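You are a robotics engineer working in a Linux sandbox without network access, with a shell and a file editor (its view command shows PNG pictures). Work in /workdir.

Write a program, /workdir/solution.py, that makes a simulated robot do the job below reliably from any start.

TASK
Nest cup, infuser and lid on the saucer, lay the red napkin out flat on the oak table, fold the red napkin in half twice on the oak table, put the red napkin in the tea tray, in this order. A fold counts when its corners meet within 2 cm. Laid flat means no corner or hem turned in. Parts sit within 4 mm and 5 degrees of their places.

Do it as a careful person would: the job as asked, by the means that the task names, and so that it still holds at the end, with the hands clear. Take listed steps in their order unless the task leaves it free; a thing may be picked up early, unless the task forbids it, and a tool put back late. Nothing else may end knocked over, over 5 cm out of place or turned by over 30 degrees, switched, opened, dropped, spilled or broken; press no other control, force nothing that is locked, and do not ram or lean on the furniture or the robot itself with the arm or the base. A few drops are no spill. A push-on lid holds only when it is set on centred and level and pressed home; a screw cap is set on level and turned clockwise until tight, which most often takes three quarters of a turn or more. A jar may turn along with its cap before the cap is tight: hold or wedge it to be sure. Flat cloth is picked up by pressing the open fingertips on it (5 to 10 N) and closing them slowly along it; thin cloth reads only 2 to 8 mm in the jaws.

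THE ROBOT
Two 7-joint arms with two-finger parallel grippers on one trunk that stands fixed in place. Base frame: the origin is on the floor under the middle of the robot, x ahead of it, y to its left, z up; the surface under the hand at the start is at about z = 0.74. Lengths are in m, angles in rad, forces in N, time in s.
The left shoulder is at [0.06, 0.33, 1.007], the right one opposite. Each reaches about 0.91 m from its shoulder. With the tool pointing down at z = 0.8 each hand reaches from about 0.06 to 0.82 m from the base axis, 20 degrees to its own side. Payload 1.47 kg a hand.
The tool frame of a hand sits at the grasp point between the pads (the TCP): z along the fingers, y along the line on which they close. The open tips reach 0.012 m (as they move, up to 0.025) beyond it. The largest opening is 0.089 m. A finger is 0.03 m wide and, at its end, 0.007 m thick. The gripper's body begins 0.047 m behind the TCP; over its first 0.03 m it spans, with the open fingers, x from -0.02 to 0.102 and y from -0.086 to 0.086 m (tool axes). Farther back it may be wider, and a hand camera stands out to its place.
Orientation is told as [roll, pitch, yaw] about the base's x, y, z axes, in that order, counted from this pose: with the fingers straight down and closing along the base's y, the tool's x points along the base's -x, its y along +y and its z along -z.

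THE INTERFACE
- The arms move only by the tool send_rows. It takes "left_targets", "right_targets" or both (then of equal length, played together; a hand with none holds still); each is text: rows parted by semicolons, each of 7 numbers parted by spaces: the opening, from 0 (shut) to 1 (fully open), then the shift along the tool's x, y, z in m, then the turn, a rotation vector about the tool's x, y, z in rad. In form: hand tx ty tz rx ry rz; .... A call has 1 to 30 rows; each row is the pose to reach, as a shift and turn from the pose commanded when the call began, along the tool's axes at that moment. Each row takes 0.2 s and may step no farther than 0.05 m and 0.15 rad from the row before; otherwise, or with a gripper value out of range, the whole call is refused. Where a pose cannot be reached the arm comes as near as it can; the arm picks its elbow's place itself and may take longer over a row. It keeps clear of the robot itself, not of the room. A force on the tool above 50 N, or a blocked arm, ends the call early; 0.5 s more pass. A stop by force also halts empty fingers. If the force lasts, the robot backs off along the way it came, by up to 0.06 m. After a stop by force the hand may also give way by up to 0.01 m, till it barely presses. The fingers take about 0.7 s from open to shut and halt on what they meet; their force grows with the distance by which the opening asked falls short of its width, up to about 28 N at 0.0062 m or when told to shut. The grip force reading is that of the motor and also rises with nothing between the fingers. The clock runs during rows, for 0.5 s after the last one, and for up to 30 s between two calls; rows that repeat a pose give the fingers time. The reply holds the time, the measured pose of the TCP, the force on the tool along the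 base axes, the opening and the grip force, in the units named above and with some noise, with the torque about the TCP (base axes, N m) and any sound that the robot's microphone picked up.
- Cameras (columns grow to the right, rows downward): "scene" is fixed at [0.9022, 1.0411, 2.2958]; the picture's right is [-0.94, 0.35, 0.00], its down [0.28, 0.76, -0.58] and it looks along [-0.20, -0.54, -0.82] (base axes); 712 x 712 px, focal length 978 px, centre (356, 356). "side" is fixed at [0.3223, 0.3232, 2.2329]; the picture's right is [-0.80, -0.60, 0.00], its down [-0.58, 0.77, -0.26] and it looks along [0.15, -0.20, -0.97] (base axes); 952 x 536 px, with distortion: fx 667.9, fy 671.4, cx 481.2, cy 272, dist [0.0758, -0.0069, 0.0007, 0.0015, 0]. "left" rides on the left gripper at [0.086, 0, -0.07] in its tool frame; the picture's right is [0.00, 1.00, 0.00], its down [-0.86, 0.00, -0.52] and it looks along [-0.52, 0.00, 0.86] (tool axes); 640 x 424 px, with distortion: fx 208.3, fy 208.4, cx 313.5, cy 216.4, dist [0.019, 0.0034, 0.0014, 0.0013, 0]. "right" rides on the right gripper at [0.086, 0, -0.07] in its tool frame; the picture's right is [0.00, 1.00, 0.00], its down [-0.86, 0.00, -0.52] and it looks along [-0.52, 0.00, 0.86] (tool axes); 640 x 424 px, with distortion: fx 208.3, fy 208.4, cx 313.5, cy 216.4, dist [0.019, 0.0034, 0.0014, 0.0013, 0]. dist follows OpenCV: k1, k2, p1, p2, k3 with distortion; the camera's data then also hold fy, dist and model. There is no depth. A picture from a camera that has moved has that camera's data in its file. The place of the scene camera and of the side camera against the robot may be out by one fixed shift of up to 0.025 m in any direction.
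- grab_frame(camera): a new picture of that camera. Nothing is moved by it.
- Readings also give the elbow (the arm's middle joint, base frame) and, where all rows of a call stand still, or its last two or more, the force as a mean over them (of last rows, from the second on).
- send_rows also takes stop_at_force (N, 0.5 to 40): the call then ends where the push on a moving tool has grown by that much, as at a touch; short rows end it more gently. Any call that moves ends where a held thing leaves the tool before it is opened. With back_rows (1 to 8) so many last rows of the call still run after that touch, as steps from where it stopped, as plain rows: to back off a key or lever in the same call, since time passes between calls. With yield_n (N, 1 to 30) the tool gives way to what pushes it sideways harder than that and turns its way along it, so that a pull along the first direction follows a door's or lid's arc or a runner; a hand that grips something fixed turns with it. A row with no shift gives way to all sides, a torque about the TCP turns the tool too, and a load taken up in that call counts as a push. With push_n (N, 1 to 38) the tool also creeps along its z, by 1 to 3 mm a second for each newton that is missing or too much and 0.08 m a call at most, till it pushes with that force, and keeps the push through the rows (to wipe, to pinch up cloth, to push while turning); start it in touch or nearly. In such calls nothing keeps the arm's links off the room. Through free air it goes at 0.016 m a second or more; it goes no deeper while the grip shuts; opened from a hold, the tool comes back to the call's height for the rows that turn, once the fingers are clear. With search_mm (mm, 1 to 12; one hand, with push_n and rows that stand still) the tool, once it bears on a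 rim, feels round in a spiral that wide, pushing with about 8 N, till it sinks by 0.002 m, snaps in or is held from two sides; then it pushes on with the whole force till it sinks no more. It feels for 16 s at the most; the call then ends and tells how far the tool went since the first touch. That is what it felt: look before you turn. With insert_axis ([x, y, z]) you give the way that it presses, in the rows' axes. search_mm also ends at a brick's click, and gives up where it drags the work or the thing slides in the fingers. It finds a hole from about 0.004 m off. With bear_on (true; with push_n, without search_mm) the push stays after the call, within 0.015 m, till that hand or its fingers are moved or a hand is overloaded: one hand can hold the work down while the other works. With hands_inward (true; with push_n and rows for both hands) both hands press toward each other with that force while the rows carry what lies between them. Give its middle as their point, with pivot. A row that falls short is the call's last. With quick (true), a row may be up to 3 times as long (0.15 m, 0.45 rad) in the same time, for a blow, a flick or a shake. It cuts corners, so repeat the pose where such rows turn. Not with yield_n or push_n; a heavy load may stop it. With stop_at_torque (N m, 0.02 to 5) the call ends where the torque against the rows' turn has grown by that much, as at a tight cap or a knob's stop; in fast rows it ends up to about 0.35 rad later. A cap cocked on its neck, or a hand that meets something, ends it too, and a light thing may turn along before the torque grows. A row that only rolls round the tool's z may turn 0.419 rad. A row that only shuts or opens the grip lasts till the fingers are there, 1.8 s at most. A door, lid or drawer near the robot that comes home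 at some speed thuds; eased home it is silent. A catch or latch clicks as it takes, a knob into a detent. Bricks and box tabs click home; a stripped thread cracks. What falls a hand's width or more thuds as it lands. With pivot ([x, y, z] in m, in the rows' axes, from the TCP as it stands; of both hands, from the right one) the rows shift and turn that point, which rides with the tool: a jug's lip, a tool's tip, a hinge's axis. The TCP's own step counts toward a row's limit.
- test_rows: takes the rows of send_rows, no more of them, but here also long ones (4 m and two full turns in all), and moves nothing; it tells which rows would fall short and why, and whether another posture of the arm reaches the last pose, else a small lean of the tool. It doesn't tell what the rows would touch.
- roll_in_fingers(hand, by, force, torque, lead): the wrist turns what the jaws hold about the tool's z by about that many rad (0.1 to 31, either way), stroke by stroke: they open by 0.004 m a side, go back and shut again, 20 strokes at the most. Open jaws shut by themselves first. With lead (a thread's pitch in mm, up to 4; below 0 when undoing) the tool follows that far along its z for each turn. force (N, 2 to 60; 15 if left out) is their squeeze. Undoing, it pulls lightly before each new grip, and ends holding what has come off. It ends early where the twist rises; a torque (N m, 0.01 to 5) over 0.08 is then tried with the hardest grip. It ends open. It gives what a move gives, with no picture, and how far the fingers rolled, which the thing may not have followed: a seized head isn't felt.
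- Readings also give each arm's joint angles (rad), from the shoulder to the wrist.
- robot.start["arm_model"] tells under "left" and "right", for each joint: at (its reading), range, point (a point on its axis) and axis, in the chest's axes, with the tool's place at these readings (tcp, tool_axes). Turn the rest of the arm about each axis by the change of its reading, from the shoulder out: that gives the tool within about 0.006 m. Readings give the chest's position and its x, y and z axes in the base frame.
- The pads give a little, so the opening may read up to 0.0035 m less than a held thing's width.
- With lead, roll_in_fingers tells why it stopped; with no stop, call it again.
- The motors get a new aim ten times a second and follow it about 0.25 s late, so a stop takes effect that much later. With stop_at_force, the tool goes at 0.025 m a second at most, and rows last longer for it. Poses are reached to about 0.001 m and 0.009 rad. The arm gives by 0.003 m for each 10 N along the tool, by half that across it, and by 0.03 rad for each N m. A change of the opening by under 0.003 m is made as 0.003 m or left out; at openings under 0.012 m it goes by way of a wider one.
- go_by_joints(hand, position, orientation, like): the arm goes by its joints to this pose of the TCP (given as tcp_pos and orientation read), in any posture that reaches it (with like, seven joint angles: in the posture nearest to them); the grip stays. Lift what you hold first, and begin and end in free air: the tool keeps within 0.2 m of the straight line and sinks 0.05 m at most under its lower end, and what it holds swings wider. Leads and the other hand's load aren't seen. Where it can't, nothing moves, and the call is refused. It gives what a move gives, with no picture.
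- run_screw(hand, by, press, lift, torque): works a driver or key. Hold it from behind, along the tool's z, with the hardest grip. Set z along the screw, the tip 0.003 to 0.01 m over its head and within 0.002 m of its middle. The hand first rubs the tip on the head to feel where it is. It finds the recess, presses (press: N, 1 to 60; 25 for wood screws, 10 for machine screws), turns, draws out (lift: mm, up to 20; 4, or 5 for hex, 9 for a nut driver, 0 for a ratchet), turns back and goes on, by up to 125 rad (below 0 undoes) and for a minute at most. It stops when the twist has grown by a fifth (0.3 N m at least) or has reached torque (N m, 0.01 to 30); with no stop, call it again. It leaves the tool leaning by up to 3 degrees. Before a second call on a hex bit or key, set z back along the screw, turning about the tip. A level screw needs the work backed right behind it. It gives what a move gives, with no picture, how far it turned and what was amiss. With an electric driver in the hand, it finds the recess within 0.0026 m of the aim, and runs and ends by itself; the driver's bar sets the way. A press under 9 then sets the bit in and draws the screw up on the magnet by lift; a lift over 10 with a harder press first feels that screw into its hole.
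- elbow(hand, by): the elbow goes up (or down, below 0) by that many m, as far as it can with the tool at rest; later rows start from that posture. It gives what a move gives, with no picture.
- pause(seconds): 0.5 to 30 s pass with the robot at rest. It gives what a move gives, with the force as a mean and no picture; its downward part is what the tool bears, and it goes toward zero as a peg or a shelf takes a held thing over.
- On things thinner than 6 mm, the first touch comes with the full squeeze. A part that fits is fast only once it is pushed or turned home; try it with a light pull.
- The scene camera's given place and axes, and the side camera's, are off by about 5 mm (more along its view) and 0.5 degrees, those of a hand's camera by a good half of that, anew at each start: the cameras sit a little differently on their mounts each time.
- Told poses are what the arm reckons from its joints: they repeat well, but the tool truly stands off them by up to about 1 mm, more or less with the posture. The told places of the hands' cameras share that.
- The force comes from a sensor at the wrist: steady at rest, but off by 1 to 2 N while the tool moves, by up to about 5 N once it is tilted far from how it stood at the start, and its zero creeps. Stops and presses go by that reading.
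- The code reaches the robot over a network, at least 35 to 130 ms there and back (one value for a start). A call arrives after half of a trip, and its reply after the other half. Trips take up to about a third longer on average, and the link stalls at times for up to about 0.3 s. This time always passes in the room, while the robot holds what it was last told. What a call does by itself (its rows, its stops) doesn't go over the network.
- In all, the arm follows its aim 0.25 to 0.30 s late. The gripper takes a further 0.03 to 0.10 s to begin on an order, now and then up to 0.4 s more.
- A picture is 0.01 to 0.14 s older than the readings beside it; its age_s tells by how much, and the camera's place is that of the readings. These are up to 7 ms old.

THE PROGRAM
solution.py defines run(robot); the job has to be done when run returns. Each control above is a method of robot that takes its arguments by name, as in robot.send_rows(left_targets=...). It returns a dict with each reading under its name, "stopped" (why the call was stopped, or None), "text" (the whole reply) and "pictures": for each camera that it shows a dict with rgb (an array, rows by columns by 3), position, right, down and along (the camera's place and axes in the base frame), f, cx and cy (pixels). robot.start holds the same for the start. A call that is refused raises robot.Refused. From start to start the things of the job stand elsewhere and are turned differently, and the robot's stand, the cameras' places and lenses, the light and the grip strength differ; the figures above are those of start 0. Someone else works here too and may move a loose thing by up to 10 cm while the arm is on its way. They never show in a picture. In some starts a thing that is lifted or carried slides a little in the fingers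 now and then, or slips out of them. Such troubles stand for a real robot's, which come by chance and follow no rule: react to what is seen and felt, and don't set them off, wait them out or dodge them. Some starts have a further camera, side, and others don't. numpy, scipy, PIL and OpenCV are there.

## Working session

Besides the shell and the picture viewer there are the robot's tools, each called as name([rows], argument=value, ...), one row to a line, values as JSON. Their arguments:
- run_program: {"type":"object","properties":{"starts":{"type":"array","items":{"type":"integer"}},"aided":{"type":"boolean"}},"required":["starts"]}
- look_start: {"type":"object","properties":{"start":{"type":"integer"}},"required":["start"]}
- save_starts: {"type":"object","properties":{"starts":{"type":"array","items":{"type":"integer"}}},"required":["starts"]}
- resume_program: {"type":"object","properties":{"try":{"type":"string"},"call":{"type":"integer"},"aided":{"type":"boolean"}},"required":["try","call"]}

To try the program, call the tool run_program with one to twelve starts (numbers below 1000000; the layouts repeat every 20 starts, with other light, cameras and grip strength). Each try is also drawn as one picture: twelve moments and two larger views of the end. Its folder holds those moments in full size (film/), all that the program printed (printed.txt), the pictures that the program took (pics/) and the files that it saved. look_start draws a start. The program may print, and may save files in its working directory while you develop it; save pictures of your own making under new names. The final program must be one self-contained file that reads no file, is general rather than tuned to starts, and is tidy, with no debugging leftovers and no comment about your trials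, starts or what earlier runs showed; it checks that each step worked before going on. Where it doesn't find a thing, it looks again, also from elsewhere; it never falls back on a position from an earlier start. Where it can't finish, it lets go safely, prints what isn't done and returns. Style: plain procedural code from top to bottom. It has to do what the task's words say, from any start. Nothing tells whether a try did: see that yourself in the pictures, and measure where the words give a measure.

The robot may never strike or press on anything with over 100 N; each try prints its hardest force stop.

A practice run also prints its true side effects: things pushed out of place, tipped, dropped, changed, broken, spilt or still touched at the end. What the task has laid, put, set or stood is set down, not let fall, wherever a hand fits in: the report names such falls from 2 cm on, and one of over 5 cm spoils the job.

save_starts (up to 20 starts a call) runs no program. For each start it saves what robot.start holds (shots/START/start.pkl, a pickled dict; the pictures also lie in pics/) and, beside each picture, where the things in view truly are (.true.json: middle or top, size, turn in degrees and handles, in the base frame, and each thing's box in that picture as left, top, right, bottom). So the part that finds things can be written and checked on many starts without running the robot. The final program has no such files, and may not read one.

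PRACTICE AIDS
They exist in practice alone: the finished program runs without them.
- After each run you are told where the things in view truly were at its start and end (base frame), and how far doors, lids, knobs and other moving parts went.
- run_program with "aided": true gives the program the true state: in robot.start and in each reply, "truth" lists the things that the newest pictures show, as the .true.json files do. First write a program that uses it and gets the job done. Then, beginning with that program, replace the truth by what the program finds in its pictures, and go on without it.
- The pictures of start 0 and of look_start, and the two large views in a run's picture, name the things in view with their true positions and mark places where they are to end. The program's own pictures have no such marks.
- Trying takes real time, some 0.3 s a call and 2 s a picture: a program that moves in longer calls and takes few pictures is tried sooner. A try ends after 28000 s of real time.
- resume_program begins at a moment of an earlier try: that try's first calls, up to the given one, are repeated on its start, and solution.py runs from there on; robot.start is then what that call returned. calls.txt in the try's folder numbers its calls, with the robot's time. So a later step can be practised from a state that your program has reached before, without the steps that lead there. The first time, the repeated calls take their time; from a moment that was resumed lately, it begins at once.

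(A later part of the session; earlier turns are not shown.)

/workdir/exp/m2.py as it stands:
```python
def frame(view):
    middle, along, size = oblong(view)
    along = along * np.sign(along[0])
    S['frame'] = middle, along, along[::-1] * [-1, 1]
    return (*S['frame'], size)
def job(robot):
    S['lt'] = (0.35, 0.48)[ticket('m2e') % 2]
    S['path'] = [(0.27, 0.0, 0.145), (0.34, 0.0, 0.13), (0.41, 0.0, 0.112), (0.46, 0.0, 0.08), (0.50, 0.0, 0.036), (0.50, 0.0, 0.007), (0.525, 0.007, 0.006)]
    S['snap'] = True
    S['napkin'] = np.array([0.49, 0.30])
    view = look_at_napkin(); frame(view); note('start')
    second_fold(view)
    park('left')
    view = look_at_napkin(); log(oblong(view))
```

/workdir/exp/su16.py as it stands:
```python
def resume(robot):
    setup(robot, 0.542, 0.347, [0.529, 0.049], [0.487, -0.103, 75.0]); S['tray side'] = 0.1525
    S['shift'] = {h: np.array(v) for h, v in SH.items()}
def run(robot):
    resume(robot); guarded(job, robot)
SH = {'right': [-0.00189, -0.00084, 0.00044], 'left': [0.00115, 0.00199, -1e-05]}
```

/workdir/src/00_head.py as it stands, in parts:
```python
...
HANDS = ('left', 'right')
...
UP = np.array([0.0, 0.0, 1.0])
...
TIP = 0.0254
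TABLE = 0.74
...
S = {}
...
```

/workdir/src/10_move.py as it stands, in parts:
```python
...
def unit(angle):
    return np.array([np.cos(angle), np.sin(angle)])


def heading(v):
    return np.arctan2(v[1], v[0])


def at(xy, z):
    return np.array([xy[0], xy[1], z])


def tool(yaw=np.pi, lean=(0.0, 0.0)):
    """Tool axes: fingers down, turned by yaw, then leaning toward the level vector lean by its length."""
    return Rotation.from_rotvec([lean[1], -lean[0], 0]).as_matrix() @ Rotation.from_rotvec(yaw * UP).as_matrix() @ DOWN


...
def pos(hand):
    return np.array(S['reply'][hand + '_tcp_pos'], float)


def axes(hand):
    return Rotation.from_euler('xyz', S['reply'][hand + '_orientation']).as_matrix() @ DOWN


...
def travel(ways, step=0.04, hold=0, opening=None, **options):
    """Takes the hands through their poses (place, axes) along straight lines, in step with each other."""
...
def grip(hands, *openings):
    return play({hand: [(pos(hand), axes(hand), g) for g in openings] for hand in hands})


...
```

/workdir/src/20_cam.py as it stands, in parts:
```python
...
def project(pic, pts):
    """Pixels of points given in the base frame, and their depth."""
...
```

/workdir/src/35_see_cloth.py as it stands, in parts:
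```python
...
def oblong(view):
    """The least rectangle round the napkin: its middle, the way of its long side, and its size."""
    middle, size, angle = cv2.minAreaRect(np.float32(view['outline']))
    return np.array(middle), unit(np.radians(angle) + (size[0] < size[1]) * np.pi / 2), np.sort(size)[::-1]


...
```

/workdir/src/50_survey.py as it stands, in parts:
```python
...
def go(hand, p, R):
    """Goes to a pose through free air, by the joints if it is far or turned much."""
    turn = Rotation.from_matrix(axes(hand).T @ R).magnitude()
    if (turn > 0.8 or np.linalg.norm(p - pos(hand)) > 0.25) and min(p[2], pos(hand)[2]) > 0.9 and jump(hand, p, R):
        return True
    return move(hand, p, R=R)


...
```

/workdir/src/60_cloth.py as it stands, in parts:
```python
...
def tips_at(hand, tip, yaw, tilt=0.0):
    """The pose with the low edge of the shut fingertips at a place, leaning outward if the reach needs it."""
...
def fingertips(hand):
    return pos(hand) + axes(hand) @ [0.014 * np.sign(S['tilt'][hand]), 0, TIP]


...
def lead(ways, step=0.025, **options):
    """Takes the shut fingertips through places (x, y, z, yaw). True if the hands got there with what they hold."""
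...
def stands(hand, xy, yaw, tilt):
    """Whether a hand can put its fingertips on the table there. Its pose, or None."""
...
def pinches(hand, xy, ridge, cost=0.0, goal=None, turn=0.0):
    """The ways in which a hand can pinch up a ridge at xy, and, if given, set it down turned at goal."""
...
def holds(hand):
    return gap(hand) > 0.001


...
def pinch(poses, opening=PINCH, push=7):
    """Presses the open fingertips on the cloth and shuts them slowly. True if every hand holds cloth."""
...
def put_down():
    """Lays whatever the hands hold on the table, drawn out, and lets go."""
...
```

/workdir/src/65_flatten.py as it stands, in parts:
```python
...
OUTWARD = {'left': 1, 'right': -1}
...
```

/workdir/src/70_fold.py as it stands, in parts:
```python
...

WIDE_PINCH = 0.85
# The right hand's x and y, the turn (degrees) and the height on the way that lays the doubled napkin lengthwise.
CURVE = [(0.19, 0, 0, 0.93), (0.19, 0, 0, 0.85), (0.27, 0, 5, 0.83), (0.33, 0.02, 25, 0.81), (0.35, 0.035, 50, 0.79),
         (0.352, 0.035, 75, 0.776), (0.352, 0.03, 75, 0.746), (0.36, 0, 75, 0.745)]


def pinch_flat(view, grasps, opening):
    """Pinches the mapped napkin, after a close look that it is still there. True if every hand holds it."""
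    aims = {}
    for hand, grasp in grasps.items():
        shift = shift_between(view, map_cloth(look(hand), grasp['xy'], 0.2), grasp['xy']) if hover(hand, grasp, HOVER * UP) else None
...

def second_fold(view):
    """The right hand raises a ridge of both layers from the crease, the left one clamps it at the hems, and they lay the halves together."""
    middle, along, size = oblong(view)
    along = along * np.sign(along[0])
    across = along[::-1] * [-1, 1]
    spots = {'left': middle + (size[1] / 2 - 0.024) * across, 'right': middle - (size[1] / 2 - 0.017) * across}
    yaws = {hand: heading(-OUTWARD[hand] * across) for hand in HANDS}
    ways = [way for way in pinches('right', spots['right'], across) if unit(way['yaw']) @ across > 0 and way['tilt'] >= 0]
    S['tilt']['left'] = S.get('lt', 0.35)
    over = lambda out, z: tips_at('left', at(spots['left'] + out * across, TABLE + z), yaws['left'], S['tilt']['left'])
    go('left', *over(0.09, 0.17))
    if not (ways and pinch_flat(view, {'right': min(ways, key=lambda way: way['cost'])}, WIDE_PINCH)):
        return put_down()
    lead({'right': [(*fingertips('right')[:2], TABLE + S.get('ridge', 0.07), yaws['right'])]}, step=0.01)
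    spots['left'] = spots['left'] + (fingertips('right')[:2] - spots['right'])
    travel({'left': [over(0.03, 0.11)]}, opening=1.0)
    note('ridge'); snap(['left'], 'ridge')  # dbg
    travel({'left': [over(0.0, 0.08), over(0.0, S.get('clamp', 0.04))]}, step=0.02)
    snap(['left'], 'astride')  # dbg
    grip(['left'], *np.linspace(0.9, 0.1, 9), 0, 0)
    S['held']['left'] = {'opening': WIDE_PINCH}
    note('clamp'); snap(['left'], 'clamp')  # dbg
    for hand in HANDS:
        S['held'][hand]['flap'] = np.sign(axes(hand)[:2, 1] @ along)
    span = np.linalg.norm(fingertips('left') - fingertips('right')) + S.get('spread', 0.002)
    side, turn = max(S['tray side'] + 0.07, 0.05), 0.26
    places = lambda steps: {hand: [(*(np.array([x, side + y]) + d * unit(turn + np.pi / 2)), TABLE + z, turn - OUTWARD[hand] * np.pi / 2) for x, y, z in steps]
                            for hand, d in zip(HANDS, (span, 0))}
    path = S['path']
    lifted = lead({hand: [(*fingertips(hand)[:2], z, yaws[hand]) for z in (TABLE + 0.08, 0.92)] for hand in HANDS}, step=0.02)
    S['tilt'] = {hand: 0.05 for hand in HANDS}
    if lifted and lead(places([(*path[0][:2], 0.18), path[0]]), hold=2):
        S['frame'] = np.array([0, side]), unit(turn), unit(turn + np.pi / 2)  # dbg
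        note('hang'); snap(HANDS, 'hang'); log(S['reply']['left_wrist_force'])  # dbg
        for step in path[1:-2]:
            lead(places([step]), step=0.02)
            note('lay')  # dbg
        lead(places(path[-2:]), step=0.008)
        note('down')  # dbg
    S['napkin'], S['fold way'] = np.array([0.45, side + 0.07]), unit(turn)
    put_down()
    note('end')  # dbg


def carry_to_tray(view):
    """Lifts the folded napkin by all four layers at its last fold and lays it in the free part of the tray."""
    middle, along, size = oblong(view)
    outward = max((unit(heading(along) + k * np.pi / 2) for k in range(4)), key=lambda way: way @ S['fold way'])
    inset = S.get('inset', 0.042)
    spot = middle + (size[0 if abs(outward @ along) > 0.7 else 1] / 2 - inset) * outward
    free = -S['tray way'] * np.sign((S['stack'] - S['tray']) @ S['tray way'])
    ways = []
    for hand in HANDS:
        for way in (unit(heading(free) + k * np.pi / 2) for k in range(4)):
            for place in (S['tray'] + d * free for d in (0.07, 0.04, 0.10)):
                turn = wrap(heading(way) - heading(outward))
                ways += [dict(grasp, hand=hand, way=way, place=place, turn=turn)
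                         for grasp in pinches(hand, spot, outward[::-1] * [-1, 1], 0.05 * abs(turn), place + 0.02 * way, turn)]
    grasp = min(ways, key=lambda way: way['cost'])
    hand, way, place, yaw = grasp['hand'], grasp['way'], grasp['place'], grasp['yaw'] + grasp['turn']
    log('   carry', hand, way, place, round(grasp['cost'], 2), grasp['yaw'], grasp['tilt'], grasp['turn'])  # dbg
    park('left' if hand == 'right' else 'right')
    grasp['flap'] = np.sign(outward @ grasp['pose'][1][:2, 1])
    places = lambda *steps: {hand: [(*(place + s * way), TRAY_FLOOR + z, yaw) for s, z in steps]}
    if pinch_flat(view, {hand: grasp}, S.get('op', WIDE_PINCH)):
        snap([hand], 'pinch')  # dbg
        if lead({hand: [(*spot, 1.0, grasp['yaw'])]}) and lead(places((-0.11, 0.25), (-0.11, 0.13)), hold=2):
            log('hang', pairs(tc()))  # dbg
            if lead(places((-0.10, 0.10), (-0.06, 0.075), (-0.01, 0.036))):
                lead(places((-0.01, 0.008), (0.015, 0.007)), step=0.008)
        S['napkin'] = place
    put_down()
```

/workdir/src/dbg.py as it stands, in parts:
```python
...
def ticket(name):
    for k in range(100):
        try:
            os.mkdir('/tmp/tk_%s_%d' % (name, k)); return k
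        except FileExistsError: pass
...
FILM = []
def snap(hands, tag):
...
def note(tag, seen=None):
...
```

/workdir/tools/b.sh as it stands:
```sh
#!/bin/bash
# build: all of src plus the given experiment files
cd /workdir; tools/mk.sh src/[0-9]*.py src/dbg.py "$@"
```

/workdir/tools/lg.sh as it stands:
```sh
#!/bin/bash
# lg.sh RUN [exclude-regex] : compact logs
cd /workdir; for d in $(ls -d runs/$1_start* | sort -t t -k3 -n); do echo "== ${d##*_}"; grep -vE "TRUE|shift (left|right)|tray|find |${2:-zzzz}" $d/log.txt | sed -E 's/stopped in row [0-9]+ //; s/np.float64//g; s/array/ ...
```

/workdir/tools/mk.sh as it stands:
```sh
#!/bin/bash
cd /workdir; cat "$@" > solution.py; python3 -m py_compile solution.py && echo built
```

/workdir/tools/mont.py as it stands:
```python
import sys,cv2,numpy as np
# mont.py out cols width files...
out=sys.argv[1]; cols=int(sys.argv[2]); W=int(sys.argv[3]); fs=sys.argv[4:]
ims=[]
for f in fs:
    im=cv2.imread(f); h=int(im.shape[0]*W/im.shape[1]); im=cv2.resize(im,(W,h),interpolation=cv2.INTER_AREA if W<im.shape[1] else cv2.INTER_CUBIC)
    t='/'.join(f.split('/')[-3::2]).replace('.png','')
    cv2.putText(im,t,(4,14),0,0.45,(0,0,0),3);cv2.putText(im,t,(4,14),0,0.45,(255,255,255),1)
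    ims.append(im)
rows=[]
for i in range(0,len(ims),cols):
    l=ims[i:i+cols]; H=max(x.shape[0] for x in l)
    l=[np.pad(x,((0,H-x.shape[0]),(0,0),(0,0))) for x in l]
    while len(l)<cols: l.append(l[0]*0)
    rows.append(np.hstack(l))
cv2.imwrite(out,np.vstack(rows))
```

resume_program(try="116_start16", call=122, aided=true)

```text
start 16: the program ran to its end; ended at 270 s after 52 calls; force stops 0; side effects: none; picture: runs/130_start16/film.png
truly, at the start (base frame, m): green cup middle [0.439, -0.069, 0.783], turned 75.0 degrees; steel infuser middle [0.545, -0.098, 0.777], turned 75.0 degrees; green lid middle [0.466, -0.18, 0.761], turned 75.0 degrees; red napkin middle [0.625, 0.385, 0.756], its own corners [[0.659, 0.438, 0.74], [0.722, 0.393, 0.747], [0.698, 0.253, 0.741], [0.494, 0.433, 0.741]], 34% lying open; oak table top [0.624, -0.085, 0.74], turned 90.0 degrees; tea tray top [0.487, -0.103, 0.746], turned -105.0 degrees; tea tray middle [0.487, -0.103, 0.751], turned -105.0 degrees; saucer middle [0.529, 0.049, 0.752], turned 75.0 degrees
truly, at the end (base frame, m): green cup middle [0.439, -0.069, 0.783], turned 75.0 degrees; steel infuser middle [0.545, -0.098, 0.777], turned 75.0 degrees; green lid middle [0.466, -0.18, 0.761], turned 75.0 degrees; red napkin middle [0.459, 0.292, 0.744], its own corners [[0.368, 0.359, 0.742], [0.364, 0.357, 0.742], [0.367, 0.351, 0.753], [0.382, 0.365, 0.741]], 26% lying open; oak table top [0.624, -0.085, 0.74], turned 90.0 degrees; tea tray top [0.487, -0.103, 0.746], turned -105.0 degrees; tea tray middle [0.487, -0.103, 0.751], turned -105.0 degrees; saucer middle [0.529, 0.049, 0.752], turned 75.0 degrees
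```

```bash
cd /workdir && tools/lg.sh 129 "start|shift|ridge" 170; tools/lg.sh 130 "start|shift|ridge" 170; python tools/mont.py view/m.png 7 200 runs/129_start16/f00[345689]*.png runs/129_start16/v02.jpg runs/130_start16/f00[345689]*.png runs/130_start16/v02.jpg
```

```text
== start16
 223.1 42 pinched [0.0031]
 238.2 108 RES clamp a [-111 -109 105 110] s [57 53 59 56] z [1 9 1 1] max 220 tip [-1 61] 0.0036 0.0031
 244.6 140 RES hang a [266 252 277 267] s [82 77 87 84] z [14 20 25 15] max 27 tip [261 64] 0.0036 0.0031
 244.6 142 [-0.4, 0.5, -0.3]
 246.3 151 RES lay a [318 312 339 325] s [65 61 70 66] z [1 6 9 1] max 28 tip [329 48] 0.0036 0.0031
 248.1 160 RES lay a [354 353 372 359] s [48 44 55 52] z [1 7 1 1] max 22 tip [396 30] 0.0036 0.0031
 249.8 170 RES lay a [367 367 384 372] s [40 35 46 43] z [ 2 10 1 2] max 22 tip [444 17] 0.0036 0.0031
 251.5 180 RES lay a [378 380 395 383] s [31 26 38 35] z [ 2 13 1 2] max 23 tip [482 7] 0.0036 0.0031
 253.9 194 RES down a [394 395 414 401] s [38 31 44 42] z [ 2 13 1 2] max 26 tip [510 7] 0.0039 0.0031
 259.1 223 stop: ['right hand out of reach, approached as far as the arm can', 'row 16 row 16: the arm is stretched; short by 0.002 m and 0.0 rad'] {'left': [0.5238, 0.35
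 261.5 232 RES end a [391 393 410 397] s [40 34 48 45] z [ 2 13 1 2] max 25 tip [540 8] 0.0827 0.0832
 273.0 241 [0.4607, 0.2962], [-0.124 , 0.9923], [0.1771, 0.171 ]
== start16
 224.6 44 pinched [0.0031]
 235.3 91 RES clamp a [-113 -111 106 112] s [56 51 59 56] z [1 9 1 1] max 225 tip [-1 60] 0.0036 0.0031
 241.2 126 RES hang a [272 257 279 272] s [83 80 89 84] z [14 20 25 15] max 24 tip [261 65] 0.0036 0.0031
 241.2 129 [0.0, -0.2, -0.1]
 243.2 139 RES lay a [324 319 345 327] s [66 63 70 67] z [1 5 9 2] max 27 tip [329 47] 0.0036 0.0031
 244.8 149 RES lay a [355 354 373 360] s [51 46 56 52] z [1 6 1 1] max 22 tip [396 29] 0.0036 0.0031
 246.3 159 RES lay a [365 365 381 370] s [41 35 45 43] z [ 2 10 1 2] max 21 tip [444 16] 0.0036 0.0031
 248.0 170 RES lay a [374 376 391 380] s [33 28 38 35] z [ 2 13 1 2] max 22 tip [483 7] 0.0036 0.0031
 250.4 186 RES down a [387 390 408 394] s [36 30 41 38] z [ 2 12 1 1] max 24 tip [510 6] 0.0039 0.0031
 255.6 216 stop: ['right hand out of reach, approached as far as the arm can', 'row 16 row 16: the arm is stretched; short by 0.002 m and 0.0 rad'] {'left': [0.5242, 0.35
 258.6 225 RES end a [386 388 406 391] s [36 30 40 37] z [ 2 13 1 2] max 24 tip [540 6] 0.0832 0.0827
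 269.9 233 [0.4584, 0.2898], [0.9932, 0.1168], [0.1738, 0.1737]
```

```bash
cd /workdir && python - <<'EOF'
s=open('src/70_fold.py').read()
a=s.index('def second_fold'); b=s.index('def carry_to_tray')
new='''def second_fold(view):
    """The right hand raises a ridge of both layers from the crease, the left one clamps it at the hems, and they lay the halves together."""
    middle, along, size = oblong(view)
    along = along * np.sign(along[0])
    across = along[::-1] * [-1, 1]
    S['frame'] = middle, along, across; note('start')  # dbg
    crease = middle - S.get('allow', BEND_ALLOWANCE) * along - (size[1] / 2 - 0.017) * across
    span = size[1] - 0.041
    yaws = {hand: heading(-OUTWARD[hand] * across) for hand in HANDS}
    ways = [way for way in pinches('right', crease, across) if unit(way['yaw']) @ across > 0 and way['tilt'] >= 0]
    S['tilt']['left'] = CLAMP_TILT
    beside = lambda xy, out, z: tips_at('left', at(xy + (span + out) * across, TABLE + z), yaws['left'], CLAMP_TILT)
    go('left', *beside(crease, 0.09, 0.18))
    if not (ways and pinch_flat(view, {'right': min(ways, key=lambda way: way['cost'])}, WIDE_PINCH)
            and lead({'right': [(*fingertips('right')[:2], TABLE + 0.07, yaws['right'])]}, step=0.01)):
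        return put_down()
    crease = fingertips('right')[:2]
    travel({'left': [beside(crease, 0.03, 0.11), beside(crease, 0.0, 0.08), beside(crease, 0.0, 0.04)]}, step=0.02, opening=1.0)
    grip(['left'], *np.linspace(0.9, 0.1, 9), 0, 0)
    note('clamp'); snap(['left'], 'clamp')  # dbg
    S['held'] = {hand: {'opening': WIDE_PINCH, 'flap': np.sign(axes(hand)[:2, 1] @ along)} for hand in HANDS}
    span = np.linalg.norm(fingertips('left') - fingertips('right')) + 0.002
    side = max(S['tray side'] + 0.07, 0.05)
    places = lambda steps: {hand: [(*(np.array([x, side + y]) + d * unit(SLANT + np.pi / 2)), TABLE + z, SLANT - OUTWARD[hand] * np.pi / 2)
                                   for x, y, z in steps] for hand, d in zip(HANDS, (span, 0))}
    if holds('left') and lead({hand: [(*fingertips(hand)[:2], z, yaws[hand]) for z in (TABLE + 0.08, 0.92)] for hand in HANDS}, step=0.02):
        S['tilt'] = {hand: 0.05 for hand in HANDS}
        if lead(places(GRAZE[:2]), hold=2):
            S['frame'] = np.array([0, side]), unit(SLANT), unit(SLANT + np.pi / 2); note('hang'); snap(HANDS, 'hang')  # dbg
            if lead(places(GRAZE[2:-2]), step=0.02):
                lead(places(GRAZE[-2:]), step=0.008)
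        S['napkin'], S['fold way'] = np.array([0.43, side + 0.06]), unit(SLANT)
    put_down()
    note('end')  # dbg


'''
s=s[:a]+new+s[b:]
s=s.replace('''(0.352, 0.035, 75, 0.776), (0.352, 0.03, 75, 0.746), (0.36, 0, 75, 0.745)]
''','''(0.352, 0.035, 75, 0.776), (0.352, 0.03, 75, 0.746), (0.36, 0, 75, 0.745)]
# The right hand's x, y and height on the way that lets the hems of the four layers graze the table and trail behind.
GRAZE = [(0.27, 0, 0.18), (0.27, 0, 0.145), (0.33, 0, 0.13), (0.39, 0, 0.112), (0.435, 0, 0.08), (0.475, 0, 0.036), (0.475, 0, 0.007), (0.50, 0.007, 0.006)]
SLANT = 0.26
CLAMP_TILT = 0.42
BEND_ALLOWANCE = 0.0045
''')
open('src/70_fold.py','w').write(s)
s=open('exp/m2.py').read()
a=s.index("    S['lt']"); b=s.index("    S['snap']")
s=s[:a]+"""    S['allow'] = (0.0045, 0.007)[ticket('m2f') % 2]
"""+s[b:]
open('exp/m2.py','w').write(s)
EOF
tools/b.sh exp/m2.py exp/su16.py
```

```text
built
```

resume_program(try="116_start16", call=122, aided=true)

```text
start 16: the program ran to its end; ended at 275 s after 41 calls; force stops 0; side effects: none; picture: runs/131_start16/film.png
truly, at the start (base frame, m): green cup middle [0.439, -0.069, 0.783], turned 75.0 degrees; steel infuser middle [0.545, -0.098, 0.777], turned 75.0 degrees; green lid middle [0.466, -0.18, 0.761], turned 75.0 degrees; red napkin middle [0.625, 0.385, 0.756], its own corners [[0.659, 0.438, 0.74], [0.722, 0.393, 0.747], [0.698, 0.253, 0.741], [0.494, 0.433, 0.741]], 34% lying open; oak table top [0.624, -0.085, 0.74], turned 90.0 degrees; tea tray top [0.487, -0.103, 0.746], turned -105.0 degrees; tea tray middle [0.487, -0.103, 0.751], turned -105.0 degrees; saucer middle [0.529, 0.049, 0.752], turned 75.0 degrees
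truly, at the end (base frame, m): green cup middle [0.439, -0.069, 0.783], turned 75.0 degrees; steel infuser middle [0.545, -0.098, 0.777], turned 75.0 degrees; green lid middle [0.466, -0.18, 0.761], turned 75.0 degrees; red napkin middle [0.425, 0.272, 0.744], its own corners [[0.33, 0.333, 0.745], [0.313, 0.265, 0.741], [0.316, 0.28, 0.75], [0.347, 0.346, 0.741]], 27% lying open; oak table top [0.624, -0.085, 0.74], turned 90.0 degrees; tea tray top [0.487, -0.103, 0.746], turned -105.0 degrees; tea tray middle [0.487, -0.103, 0.751], turned -105.0 degrees; saucer middle [0.529, 0.049, 0.752], turned 75.0 degrees
```

resume_program(try="116_start16", call=122, aided=true)

```text
start 16: the program ran to its end; ended at 257 s after 35 calls; force stops 0; side effects: none; picture: runs/132_start16/film.png
truly, at the start (base frame, m): green cup middle [0.439, -0.069, 0.783], turned 75.0 degrees; steel infuser middle [0.545, -0.098, 0.777], turned 75.0 degrees; green lid middle [0.466, -0.18, 0.761], turned 75.0 degrees; red napkin middle [0.625, 0.385, 0.756], its own corners [[0.659, 0.438, 0.74], [0.722, 0.393, 0.747], [0.698, 0.253, 0.741], [0.494, 0.433, 0.741]], 34% lying open; oak table top [0.624, -0.085, 0.74], turned 90.0 degrees; tea tray top [0.487, -0.103, 0.746], turned -105.0 degrees; tea tray middle [0.487, -0.103, 0.751], turned -105.0 degrees; saucer middle [0.529, 0.049, 0.752], turned 75.0 degrees
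truly, at the end (base frame, m): green cup middle [0.439, -0.069, 0.783], turned 75.0 degrees; steel infuser middle [0.545, -0.098, 0.777], turned 75.0 degrees; green lid middle [0.466, -0.18, 0.761], turned 75.0 degrees; red napkin middle [0.519, 0.29, 0.746], its own corners [[0.643, 0.398, 0.741], [0.355, 0.321, 0.741], [0.357, 0.318, 0.746], [0.625, 0.397, 0.742]], 41% lying open; oak table top [0.624, -0.085, 0.74], turned 90.0 degrees; tea tray top [0.487, -0.103, 0.746], turned -105.0 degrees; saucer middle [0.529, 0.049, 0.752], turned 75.0 degrees; tea tray middle [0.487, -0.103, 0.751], turned -105.0 degrees
```

```bash
cd /workdir && tools/lg.sh 131 "start|shift|ridge" 170; tools/lg.sh 132 "start|shift|ridge" 170; python tools/mont.py view/m.png 4 330 runs/131_start16/f00[16]*.png runs/131_start16/f007*.png runs/131_start16/v02.jpg runs/132_start16/f00[167]*.png runs/132_start16/v02.jpg; tail -1 runs/131_start16/calls.txt
```

```text
== start16
 227.6 47 pinched [0.0075]
 242.2 89 RES clamp a [-144 -141 119 124] s [38 31 45 43] z [ 1 11 2 1] max 269 tip [-4 60] 0.0016 0.0075
 248.5 113 RES hang a [216 198 292 264] s [-6 13 55 59] z [-23 -16 4 3] max 105 tip [261 67] 0.0016 0.0075
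 261.2 167 stop: ['right hand out of reach, approached as far as the arm can', 'row 17 row 17: the arm is stretched; short by 0.003 m and 0.0 rad'] {'left': [0.5006, 0.35
 263.4 175 RES end a [313 320 367 347] s [-39 -26 30 22] z [ 1 10 1 5] max 88 tip [518 14] 0.0824 0.0824
 274.3 183 [0.4138, 0.2739], [0.9333, 0.359 ], [0.1893, 0.1786]
== start16
 222.9 39 pinched [0.0031]
 231.3 69 RES clamp a [-144 -139 128 146] s [38 34 28 19] z [ 1 10 2 1] max 290 tip [-7 61] 0.0008 0.0031
 245.2 118 stop: ['right hand out of reach, approached as far as the arm can', 'row 19 row 19: the arm is stretched; short by 0.002 m and 0.0 rad'] {'right': [0.5352, 0.2
 248.0 125 RES end a [-129 -128 151 169] s [53 49 60 57] z [1 6 2 1] max 298 tip [-18 168] 0.0359 0.0832
 256.4 132 [0.5167, 0.2872], [0.9704, 0.2414], [0.2977, 0.1776]
163 274.6 s grab_frame
```

View /workdir/view/m.png

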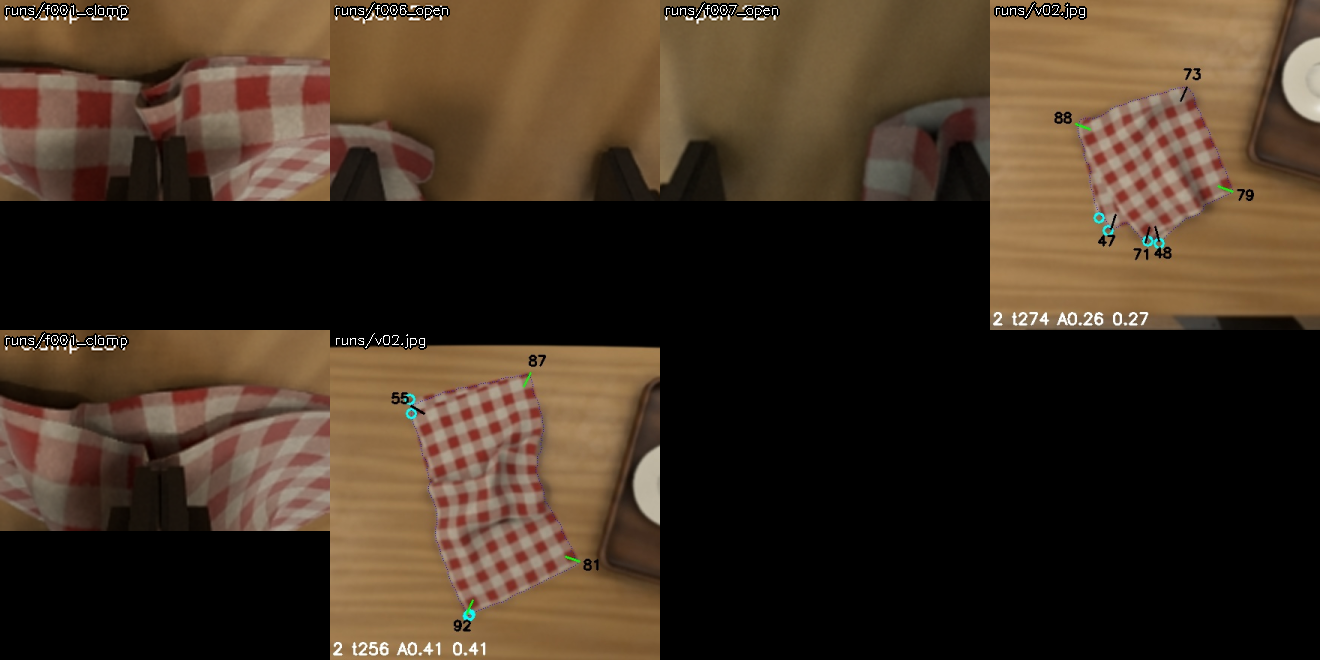

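```bash
cd /workdir && sed -n 123,134p runs/131_start16/calls.txt | tr '\n' ';'; cat > exp/m4.py <<'EOF'
def shot(hand, tag, xy=None, w=130, h=70):
    pic = S['robot'].grab_frame(camera=hand)['pictures'][hand]
    u, v = project(pic, at(xy, TABLE + 0.03)[None])[0][0].astype(int)
    im = np.pad(pic['rgb'], ((200, 200), (200, 200), (0, 0)))[200 + v - h:200 + v + h, 200 + u - w:200 + u + w, ::-1][::-1, ::-1].copy()
    cv2.putText(im, tag, (2, 134), 0, 0.45, (255, 255, 255), 1)
    FILM.append(im); cv2.imwrite('f%03d.png' % len(FILM), im)
CASES = [(0.93, -0.0045, 0.017), (0.93, 0.0045, 0.017), (0.85, -0.0045, 0.04), (0.7, -0.0045, 0.017)]
def job(robot):
    op, off, inset = CASES[ticket('m4a')]
    middle, along, across = S['frame'] = np.array([0.4933, 0.3019]), np.array([0.969, 0.2471]), np.array([-0.2471, 0.969])
    note('start')
    spot = middle + off * along - (0.0852 - inset) * across + [0, -0.001]
    yaw = heading(across); S['tilt']['right'] = 0.2
    travel({'left': [(at(middle + 0.17 * across, 0.80), tool(heading(-across), -0.6 * across))]}, opening=1.0)
    pinch({'right': stands('right', spot, yaw, 0.2)}, op)
    tag = '%.2f %.0f %.0f ' % (op, off * 1000, inset * 1000)
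    note(tag); shot('left', tag, middle)
    for z, t in ((0.03, 0.4), (0.055, 0.4), (0.07, 0.4)):
        S['tilt']['right'] = t
        lead({'right': [(*spot, TABLE + z, yaw)]}, step=0.01)
        shot('left', 'z%.3f' % z, middle)
    note('up')
EOF
tools/b.sh exp/m4.py exp/su16.py
```

```text
123 205.9 s go_by_joints;124 206.7 s send_rows;125 206.8 s grab_frame;126 207.1 s grab_frame;127 207.2 s grab_frame;128 207.3 s grab_frame;129 209.3 s go_by_joints;130 212.6 s go_by_joints;131 214.0 s send_rows;132 214.1 s grab_frame;133 215.8 s send_rows;134 217.5 s send_rows;built
```

resume_program(try="131_start16", call=132, aided=true)

```text
start 16: the program ran to its end; ended at 238 s after 15 calls; force stops 0; side effects: napkin is still touched; picture: runs/133_start16/film.png
truly, at the start (base frame, m): green cup middle [0.439, -0.069, 0.783], turned 75.0 degrees; steel infuser middle [0.545, -0.098, 0.777], turned 75.0 degrees; green lid middle [0.466, -0.18, 0.761], turned 75.0 degrees; red napkin middle [0.625, 0.385, 0.756], its own corners [[0.659, 0.438, 0.74], [0.722, 0.393, 0.747], [0.698, 0.253, 0.741], [0.494, 0.433, 0.741]], 34% lying open; oak table top [0.624, -0.085, 0.74], turned 90.0 degrees; tea tray top [0.487, -0.103, 0.746], turned -105.0 degrees; tea tray middle [0.487, -0.103, 0.751], turned -105.0 degrees; saucer middle [0.529, 0.049, 0.752], turned 75.0 degrees
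truly, at the end (base frame, m): green cup middle [0.439, -0.069, 0.783], turned 75.0 degrees; steel infuser middle [0.545, -0.098, 0.777], turned 75.0 degrees; green lid middle [0.466, -0.18, 0.761], turned 75.0 degrees; red napkin middle [0.496, 0.285, 0.773], its own corners [[0.597, 0.376, 0.741], [0.362, 0.312, 0.741], [0.365, 0.308, 0.749], [0.591, 0.377, 0.741]], 32% lying open; oak table top [0.624, -0.085, 0.74], turned 90.0 degrees; tea tray top [0.487, -0.103, 0.746], turned -105.0 degrees; saucer middle [0.529, 0.049, 0.752], turned 75.0 degrees; tea tray middle [0.487, -0.103, 0.751], turned -105.0 degrees; red tape gun middle [0.618, 0.834, 0.769], turned 10.0 degrees
```

resume_program(try="131_start16", call=132, aided=true)

```text
start 16: the program ran to its end; ended at 233 s after 15 calls; force stops 0; side effects: napkin is still touched; picture: runs/134_start16/film.png
truly, at the start (base frame, m): green cup middle [0.439, -0.069, 0.783], turned 75.0 degrees; steel infuser middle [0.545, -0.098, 0.777], turned 75.0 degrees; green lid middle [0.466, -0.18, 0.761], turned 75.0 degrees; red napkin middle [0.625, 0.385, 0.756], its own corners [[0.659, 0.438, 0.74], [0.722, 0.393, 0.747], [0.698, 0.253, 0.741], [0.494, 0.433, 0.741]], 34% lying open; oak table top [0.624, -0.085, 0.74], turned 90.0 degrees; tea tray top [0.487, -0.103, 0.746], turned -105.0 degrees; tea tray middle [0.487, -0.103, 0.751], turned -105.0 degrees; saucer middle [0.529, 0.049, 0.752], turned 75.0 degrees
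truly, at the end (base frame, m): green cup middle [0.439, -0.069, 0.783], turned 75.0 degrees; steel infuser middle [0.545, -0.098, 0.777], turned 75.0 degrees; green lid middle [0.466, -0.18, 0.761], turned 75.0 degrees; red napkin middle [0.505, 0.291, 0.775], its own corners [[0.609, 0.374, 0.741], [0.375, 0.327, 0.741], [0.378, 0.323, 0.749], [0.604, 0.376, 0.742]], 31% lying open; oak table top [0.624, -0.085, 0.74], turned 90.0 degrees; tea tray top [0.487, -0.103, 0.746], turned -105.0 degrees; saucer middle [0.529, 0.049, 0.752], turned 75.0 degrees; tea tray middle [0.487, -0.103, 0.751], turned -105.0 degrees; red tape gun middle [0.618, 0.834, 0.769], turned 10.0 degrees
```

resume_program(try="131_start16", call=132, aided=true)

```text
start 16: the program ran to its end; ended at 216 s after 2 calls; force stops 0; side effects: none; picture: runs/135_start16/film.png
truly, at the start (base frame, m): green cup middle [0.439, -0.069, 0.783], turned 75.0 degrees; steel infuser middle [0.545, -0.098, 0.777], turned 75.0 degrees; green lid middle [0.466, -0.18, 0.761], turned 75.0 degrees; red napkin middle [0.625, 0.385, 0.756], its own corners [[0.659, 0.438, 0.74], [0.722, 0.393, 0.747], [0.698, 0.253, 0.741], [0.494, 0.433, 0.741]], 34% lying open; oak table top [0.624, -0.085, 0.74], turned 90.0 degrees; tea tray top [0.487, -0.103, 0.746], turned -105.0 degrees; tea tray middle [0.487, -0.103, 0.751], turned -105.0 degrees; saucer middle [0.529, 0.049, 0.752], turned 75.0 degrees
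truly, at the end (base frame, m): green cup middle [0.439, -0.069, 0.783], turned 75.0 degrees; steel infuser middle [0.545, -0.098, 0.777], turned 75.0 degrees; green lid middle [0.466, -0.18, 0.761], turned 75.0 degrees; red napkin middle [0.493, 0.303, 0.741], its own corners [[0.638, 0.422, 0.741], [0.311, 0.336, 0.741], [0.313, 0.331, 0.75], [0.633, 0.422, 0.741]], 52% lying open; oak table top [0.624, -0.085, 0.74], turned 90.0 degrees; tea tray top [0.487, -0.103, 0.746], turned -105.0 degrees; saucer middle [0.529, 0.049, 0.752], turned 75.0 degrees; tea tray middle [0.487, -0.103, 0.751], turned -105.0 degrees; red tape gun middle [0.618, 0.834, 0.769], turned 10.0 degrees
CRASH TypeError('cannot unpack non-iterable NoneType object')
```

resume_program(try="131_start16", call=132, aided=true)

```text
start 16: the program ran to its end; ended at 229 s after 15 calls; force stops 0; side effects: napkin is still touched; picture: runs/136_start16/film.png
truly, at the start (base frame, m): green cup middle [0.439, -0.069, 0.783], turned 75.0 degrees; steel infuser middle [0.545, -0.098, 0.777], turned 75.0 degrees; green lid middle [0.466, -0.18, 0.761], turned 75.0 degrees; red napkin middle [0.625, 0.385, 0.756], its own corners [[0.659, 0.438, 0.74], [0.722, 0.393, 0.747], [0.698, 0.253, 0.741], [0.494, 0.433, 0.741]], 34% lying open; oak table top [0.624, -0.085, 0.74], turned 90.0 degrees; tea tray top [0.487, -0.103, 0.746], turned -105.0 degrees; tea tray middle [0.487, -0.103, 0.751], turned -105.0 degrees; saucer middle [0.529, 0.049, 0.752], turned 75.0 degrees
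truly, at the end (base frame, m): green cup middle [0.439, -0.069, 0.783], turned 75.0 degrees; steel infuser middle [0.545, -0.098, 0.777], turned 75.0 degrees; green lid middle [0.466, -0.18, 0.761], turned 75.0 degrees; red napkin middle [0.504, 0.285, 0.764], its own corners [[0.626, 0.379, 0.741], [0.354, 0.312, 0.741], [0.355, 0.308, 0.745], [0.621, 0.38, 0.741]], 36% lying open; oak table top [0.624, -0.085, 0.74], turned 90.0 degrees; tea tray top [0.487, -0.103, 0.746], turned -105.0 degrees; saucer middle [0.529, 0.049, 0.752], turned 75.0 degrees; tea tray middle [0.487, -0.103, 0.751], turned -105.0 degrees; red tape gun middle [0.618, 0.834, 0.769], turned 10.0 degrees
```

```bash
cd /workdir && for r in 133 134 135 136; do tools/lg.sh $r "start|shift|ridge" 170; done; python tools/mont.py view/m.png 4 260 runs/13[3456]_start16/f00*.png
```

```text
== start16
 233.4 66 pinched [0.0039]
 233.4 67 RES 0.93 -4 17 a [-163 -160 151 155] s [49 44 50 47] z [ 1 10 1 1] max 318 tip [ 0 155] 0.0889 0.0039
 238.0 91 RES up a [-125 -123 113 119] s [42 38 49 46] z [1 9 1 1] max 244 tip [ 0 155] 0.0889 0.0039
== start16
 228.2 39 pinched [0.0036]
 228.2 40 RES 0.93 4 17 a [-155 -152 163 166] s [46 40 48 46] z [ 1 10 1 1] max 321 tip [ 0 156] 0.0889 0.0036
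 232.7 64 RES up a [-108 -107 126 130] s [54 49 44 41] z [1 9 2 1] max 239 tip [ 0 156] 0.0889 0.0036
== start16
 215.7 3 Traceback most recent call last:
 File "solution.py", line 1207, in guarded
 return f*a
 File "solution.py", line 1249, in job
 pinch{'right': stands'right', spot, yaw, 0.2}, op
 ~~~~~^^^^^^^^^^^^^^^^^^^^^^^^^^^^^^^^^^^^^^^^^^^^^^^^
 File "solution.py", line 760, in pinch
 travel{hand: [p + rise + 0.03 * UP, R, p + rise, R] for hand, p, R in poses.items}, step=0.02, opening=opening
 ^^^^^^
TypeError: cannot unpack non-iterable NoneType object

== start16
 224.5 42 pinched [0.0036]
 224.5 43 RES 0.70 -4 17 a [-157 -155 160 165] s [59 53 62 60] z [ 1 10 1 1] max 321 tip [ -1 156] 0.0889 0.0036
 228.9 73 RES up a [-132 -133 143 148] s [44 40 44 42] z [1 5 1 1] max 280 tip [ -1 156] 0.0889 0.0036
```

View /workdir/view/m.png

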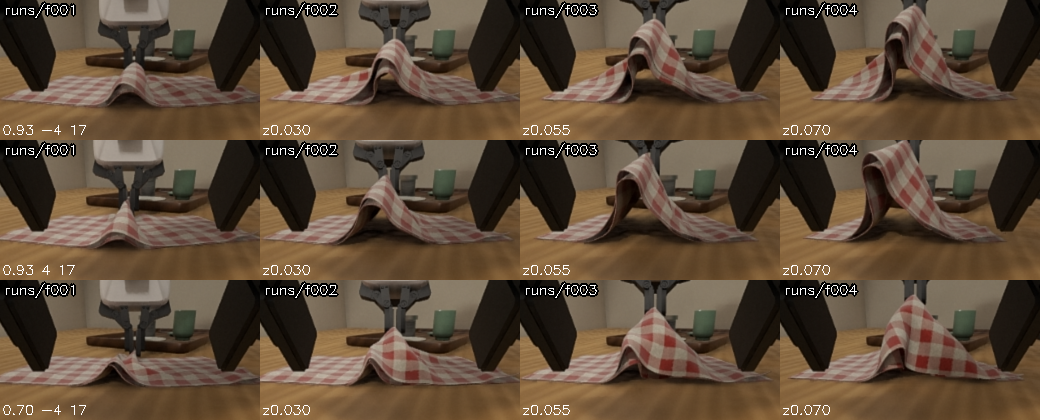

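```bash
cd /workdir && python - <<'EOF'
s=open('src/70_fold.py').read()
s=s.replace("WIDE_PINCH = 0.85","WIDE_PINCH = 0.93").replace("BEND_ALLOWANCE = 0.0045","BEND_ALLOWANCE = 0.002")
s=s.replace('''    if not (ways and pinch_flat(view, {'right': min(ways, key=lambda way: way['cost'])}, WIDE_PINCH)
            and lead({'right': [(*fingertips('right')[:2], TABLE + 0.07, yaws['right'])]}, step=0.01)):
        return put_down()
    crease = fingertips('right')[:2]
    travel({'left': [beside(crease, 0.03, 0.11), beside(crease, 0.0, 0.08), beside(crease, 0.0, 0.04)]}, step=0.02, opening=1.0)
''','''    if not (ways and pinch_flat(view, {'right': min(ways, key=lambda way: way['cost'])}, WIDE_PINCH)):
        return put_down()
    crease = fingertips('right')[:2]
    S['tilt']['right'] += S.get('pitch', 0.15)
    lead({'right': [(*crease, TABLE + S.get('ridge', 0.055), yaws['right'])]}, step=0.01)
    travel({'left': [beside(crease, 0.03, 0.11), beside(crease, 0.0, 0.08), beside(crease, 0.0, S.get('clamp', 0.035))]}, step=0.02, opening=1.0)
''')
s=s.replace("{'opening': WIDE_PINCH, 'flap': np.sign(axes(hand)[:2, 1] @ along)}","{'opening': 0.6, 'flap': S.get('flap2', 1.3) * np.sign(axes(hand)[:2, 1] @ along)}")
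s=s.replace("if way['tilt'] >= 0]","XX").replace("and way['tilt'] >= 0]","and way['tilt'] > 0]")
open('src/70_fold.py','w').write(s)
s=open('exp/m2.py').read()
a=s.index("    S['allow']"); b=s.index("    S['snap']")
s=s[:a]+"""    S['flap2'], S['ridge'], S['clamp'] = ((1.3, 0.055, 0.035), (1.6, 0.04, 0.025))[ticket('m2g') % 2]
"""+s[b:]
open('exp/m2.py','w').write(s)
EOF
tools/b.sh exp/m2.py exp/su16.py
```

```text
built
```

resume_program(try="116_start16", call=122, aided=true)

```text
start 16: the program ran to its end; ended at 277 s after 41 calls; force stops 0; side effects: none; picture: runs/137_start16/film.png
truly, at the start (base frame, m): green cup middle [0.439, -0.069, 0.783], turned 75.0 degrees; steel infuser middle [0.545, -0.098, 0.777], turned 75.0 degrees; green lid middle [0.466, -0.18, 0.761], turned 75.0 degrees; red napkin middle [0.625, 0.385, 0.756], its own corners [[0.659, 0.438, 0.74], [0.722, 0.393, 0.747], [0.698, 0.253, 0.741], [0.494, 0.433, 0.741]], 34% lying open; oak table top [0.624, -0.085, 0.74], turned 90.0 degrees; tea tray top [0.487, -0.103, 0.746], turned -105.0 degrees; tea tray middle [0.487, -0.103, 0.751], turned -105.0 degrees; saucer middle [0.529, 0.049, 0.752], turned 75.0 degrees
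truly, at the end (base frame, m): green cup middle [0.439, -0.069, 0.783], turned 75.0 degrees; steel infuser middle [0.545, -0.098, 0.777], turned 75.0 degrees; green lid middle [0.466, -0.18, 0.761], turned 75.0 degrees; red napkin middle [0.438, 0.272, 0.747], its own corners [[0.349, 0.337, 0.742], [0.328, 0.27, 0.741], [0.328, 0.279, 0.744], [0.379, 0.362, 0.741]], 25% lying open; oak table top [0.624, -0.085, 0.74], turned 90.0 degrees; tea tray top [0.487, -0.103, 0.746], turned -105.0 degrees; tea tray middle [0.487, -0.103, 0.751], turned -105.0 degrees; saucer middle [0.529, 0.049, 0.752], turned 75.0 degrees
```

resume_program(try="116_start16", call=122, aided=true)

```text
start 16: the program ran to its end; ended at 273 s after 41 calls; force stops 0; side effects: none; picture: runs/138_start16/film.png
truly, at the start (base frame, m): green cup middle [0.439, -0.069, 0.783], turned 75.0 degrees; steel infuser middle [0.545, -0.098, 0.777], turned 75.0 degrees; green lid middle [0.466, -0.18, 0.761], turned 75.0 degrees; red napkin middle [0.625, 0.385, 0.756], its own corners [[0.659, 0.438, 0.74], [0.722, 0.393, 0.747], [0.698, 0.253, 0.741], [0.494, 0.433, 0.741]], 34% lying open; oak table top [0.624, -0.085, 0.74], turned 90.0 degrees; tea tray top [0.487, -0.103, 0.746], turned -105.0 degrees; tea tray middle [0.487, -0.103, 0.751], turned -105.0 degrees; saucer middle [0.529, 0.049, 0.752], turned 75.0 degrees
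truly, at the end (base frame, m): green cup middle [0.439, -0.069, 0.783], turned 75.0 degrees; steel infuser middle [0.545, -0.098, 0.777], turned 75.0 degrees; green lid middle [0.466, -0.18, 0.761], turned 75.0 degrees; red napkin middle [0.441, 0.277, 0.743], its own corners [[0.348, 0.342, 0.744], [0.324, 0.295, 0.741], [0.33, 0.295, 0.751], [0.364, 0.351, 0.741]], 28% lying open; oak table top [0.624, -0.085, 0.74], turned 90.0 degrees; tea tray top [0.487, -0.103, 0.746], turned -105.0 degrees; tea tray middle [0.487, -0.103, 0.751], turned -105.0 degrees; saucer middle [0.529, 0.049, 0.752], turned 75.0 degrees
```

```bash
cd /workdir && tools/lg.sh 137 "start|shift|ridge" 170; tools/lg.sh 138 "start|shift|ridge" 170; python tools/mont.py view/m.png 4 300 runs/137_start16/f00[167]*.png runs/137_start16/v02.jpg runs/138_start16/f00[167]*.png runs/138_start16/v02.jpg; tail -qn1 runs/13[78]_start16/calls.txt
```

```text
== start16
 232.2 80 pinched [0.0052]
 247.2 135 RES clamp a [-145 -144 116 121] s [43 38 55 53] z [1 7 2 1] max 267 tip [-3 60] 0.0023 0.0052
 253.5 171 RES hang a [206 193 280 278] s [13 15 69 59] z [-14 -5 15 1] max 104 tip [260 64] 0.0023 0.0052
 264.8 226 stop: ['right hand out of reach, approached as far as the arm can', 'row 12 row 12: the arm is stretched; short by 0.0 m and 0.0 rad'] {'left': [0.4972, 0.3537
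 266.9 235 RES end a [329 332 402 367] s [-38 -30 37 21] z [1 4 1 2] max 105 tip [513 12] 0.0608 0.0603
 277.0 243 [0.4259, 0.2801], [0.9416, 0.3368], [0.1878, 0.186 ]
== start16
 228.6 57 pinched [0.0036]
 240.9 120 RES clamp a [-149 -147 120 127] s [42 36 60 57] z [1 9 2 1] max 276 tip [-2 59] 0.0029 0.0036
 247.3 161 RES hang a [250 221 275 269] s [40 33 80 77] z [ 1 5 15 5] max 72 tip [260 63] 0.0029 0.0036
 258.1 217 stop: ['right hand out of reach, approached as far as the arm can', 'row 11 row 11: the arm is stretched; short by 0.0 m and 0.0 rad'] {'left': [0.5004, 0.3534
 260.4 225 RES end a [332 338 385 367] s [-13 -15 31 26] z [ 1 11 1 4] max 69 tip [516 11] 0.0601 0.0608
 272.4 234 [0.4397, 0.2826], [-0.4856, 0.8742], [0.1924, 0.1889]
163 277.4 s grab_frame
163 272.7 s grab_frame
```

View /workdir/view/m.png

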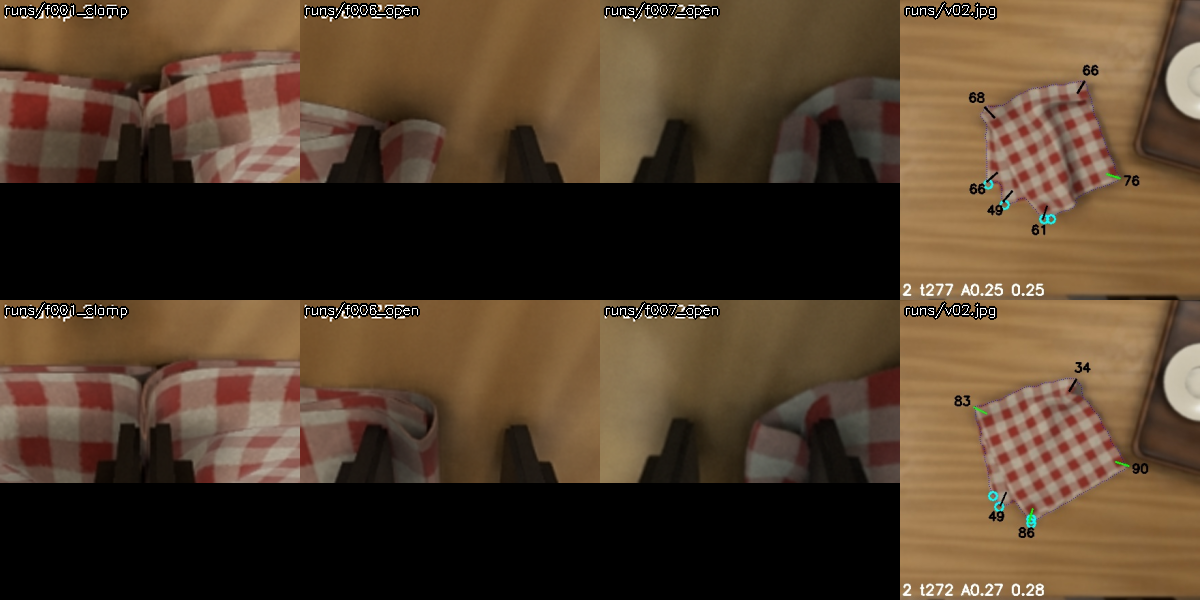

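```bash
cd /workdir && cat > exp/m5.py <<'EOF'
def shot(hand, tag, w=110, h=60):
    pic = S['robot'].grab_frame(camera=hand)['pictures'][hand]
    u, v = project(pic, (pos(hand) + axes(hand) @ [0.014, 0, TIP])[None])[0][0].astype(int)
    im = np.pad(pic['rgb'], ((200, 200), (200, 200), (0, 0)))[200 + v - h:200 + v + h, 200 + u - w:200 + u + w, ::-1].copy()
    cv2.putText(im, tag, (2, 114), 0, 0.4, (255, 255, 255), 1)
    FILM.append(im); cv2.imwrite('f%03d.png' % len(FILM), im)
CASES = [(0.88, 7), (0.88, 3), (0.45, 7)]
def job(robot):
    op, push = CASES[ticket('m5a')]
    middle, along, across = S['frame'] = np.array([0.4933, 0.3019]), np.array([0.969, 0.2471]), np.array([-0.2471, 0.969])
    note('start')
    spots = {'right': middle - 0.068 * across + [0, -0.001], 'left': middle + 0.066 * across}
    yaws = {h: heading(-OUTWARD[h] * across) for h in HANDS}; S['tilt'] = {'right': 0.2, 'left': 0.15}
    poses = {h: stands(h, spots[h], yaws[h], S['tilt'][h]) for h in HANDS}
    travel({'left': [(poses['left'][0] + 0.08 * UP, poses['left'][1])]}, opening=op)
    pinch(poses, op, push)
    tag = '%.2f %.0f ' % (op, push)
    note(tag); shot('left', tag)
    lead({h: [(*spots[h], TABLE + 0.05, yaws[h])] for h in HANDS}, step=0.01)
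    note('up'); shot('left', 'up')
    grip(['left'], 0.1, 0.2, 0.25, 0.25)
    note('open'); shot('left', 'open')
    lead({'right': [(*spots['right'], TABLE + 0.065, yaws['right'])]}, step=0.01)
    grip(['left'], 0.1, 0, 0)
    note('shut'); shot('left', 'shut')
EOF
tools/b.sh exp/m5.py exp/su16.py
```

```text
built
```

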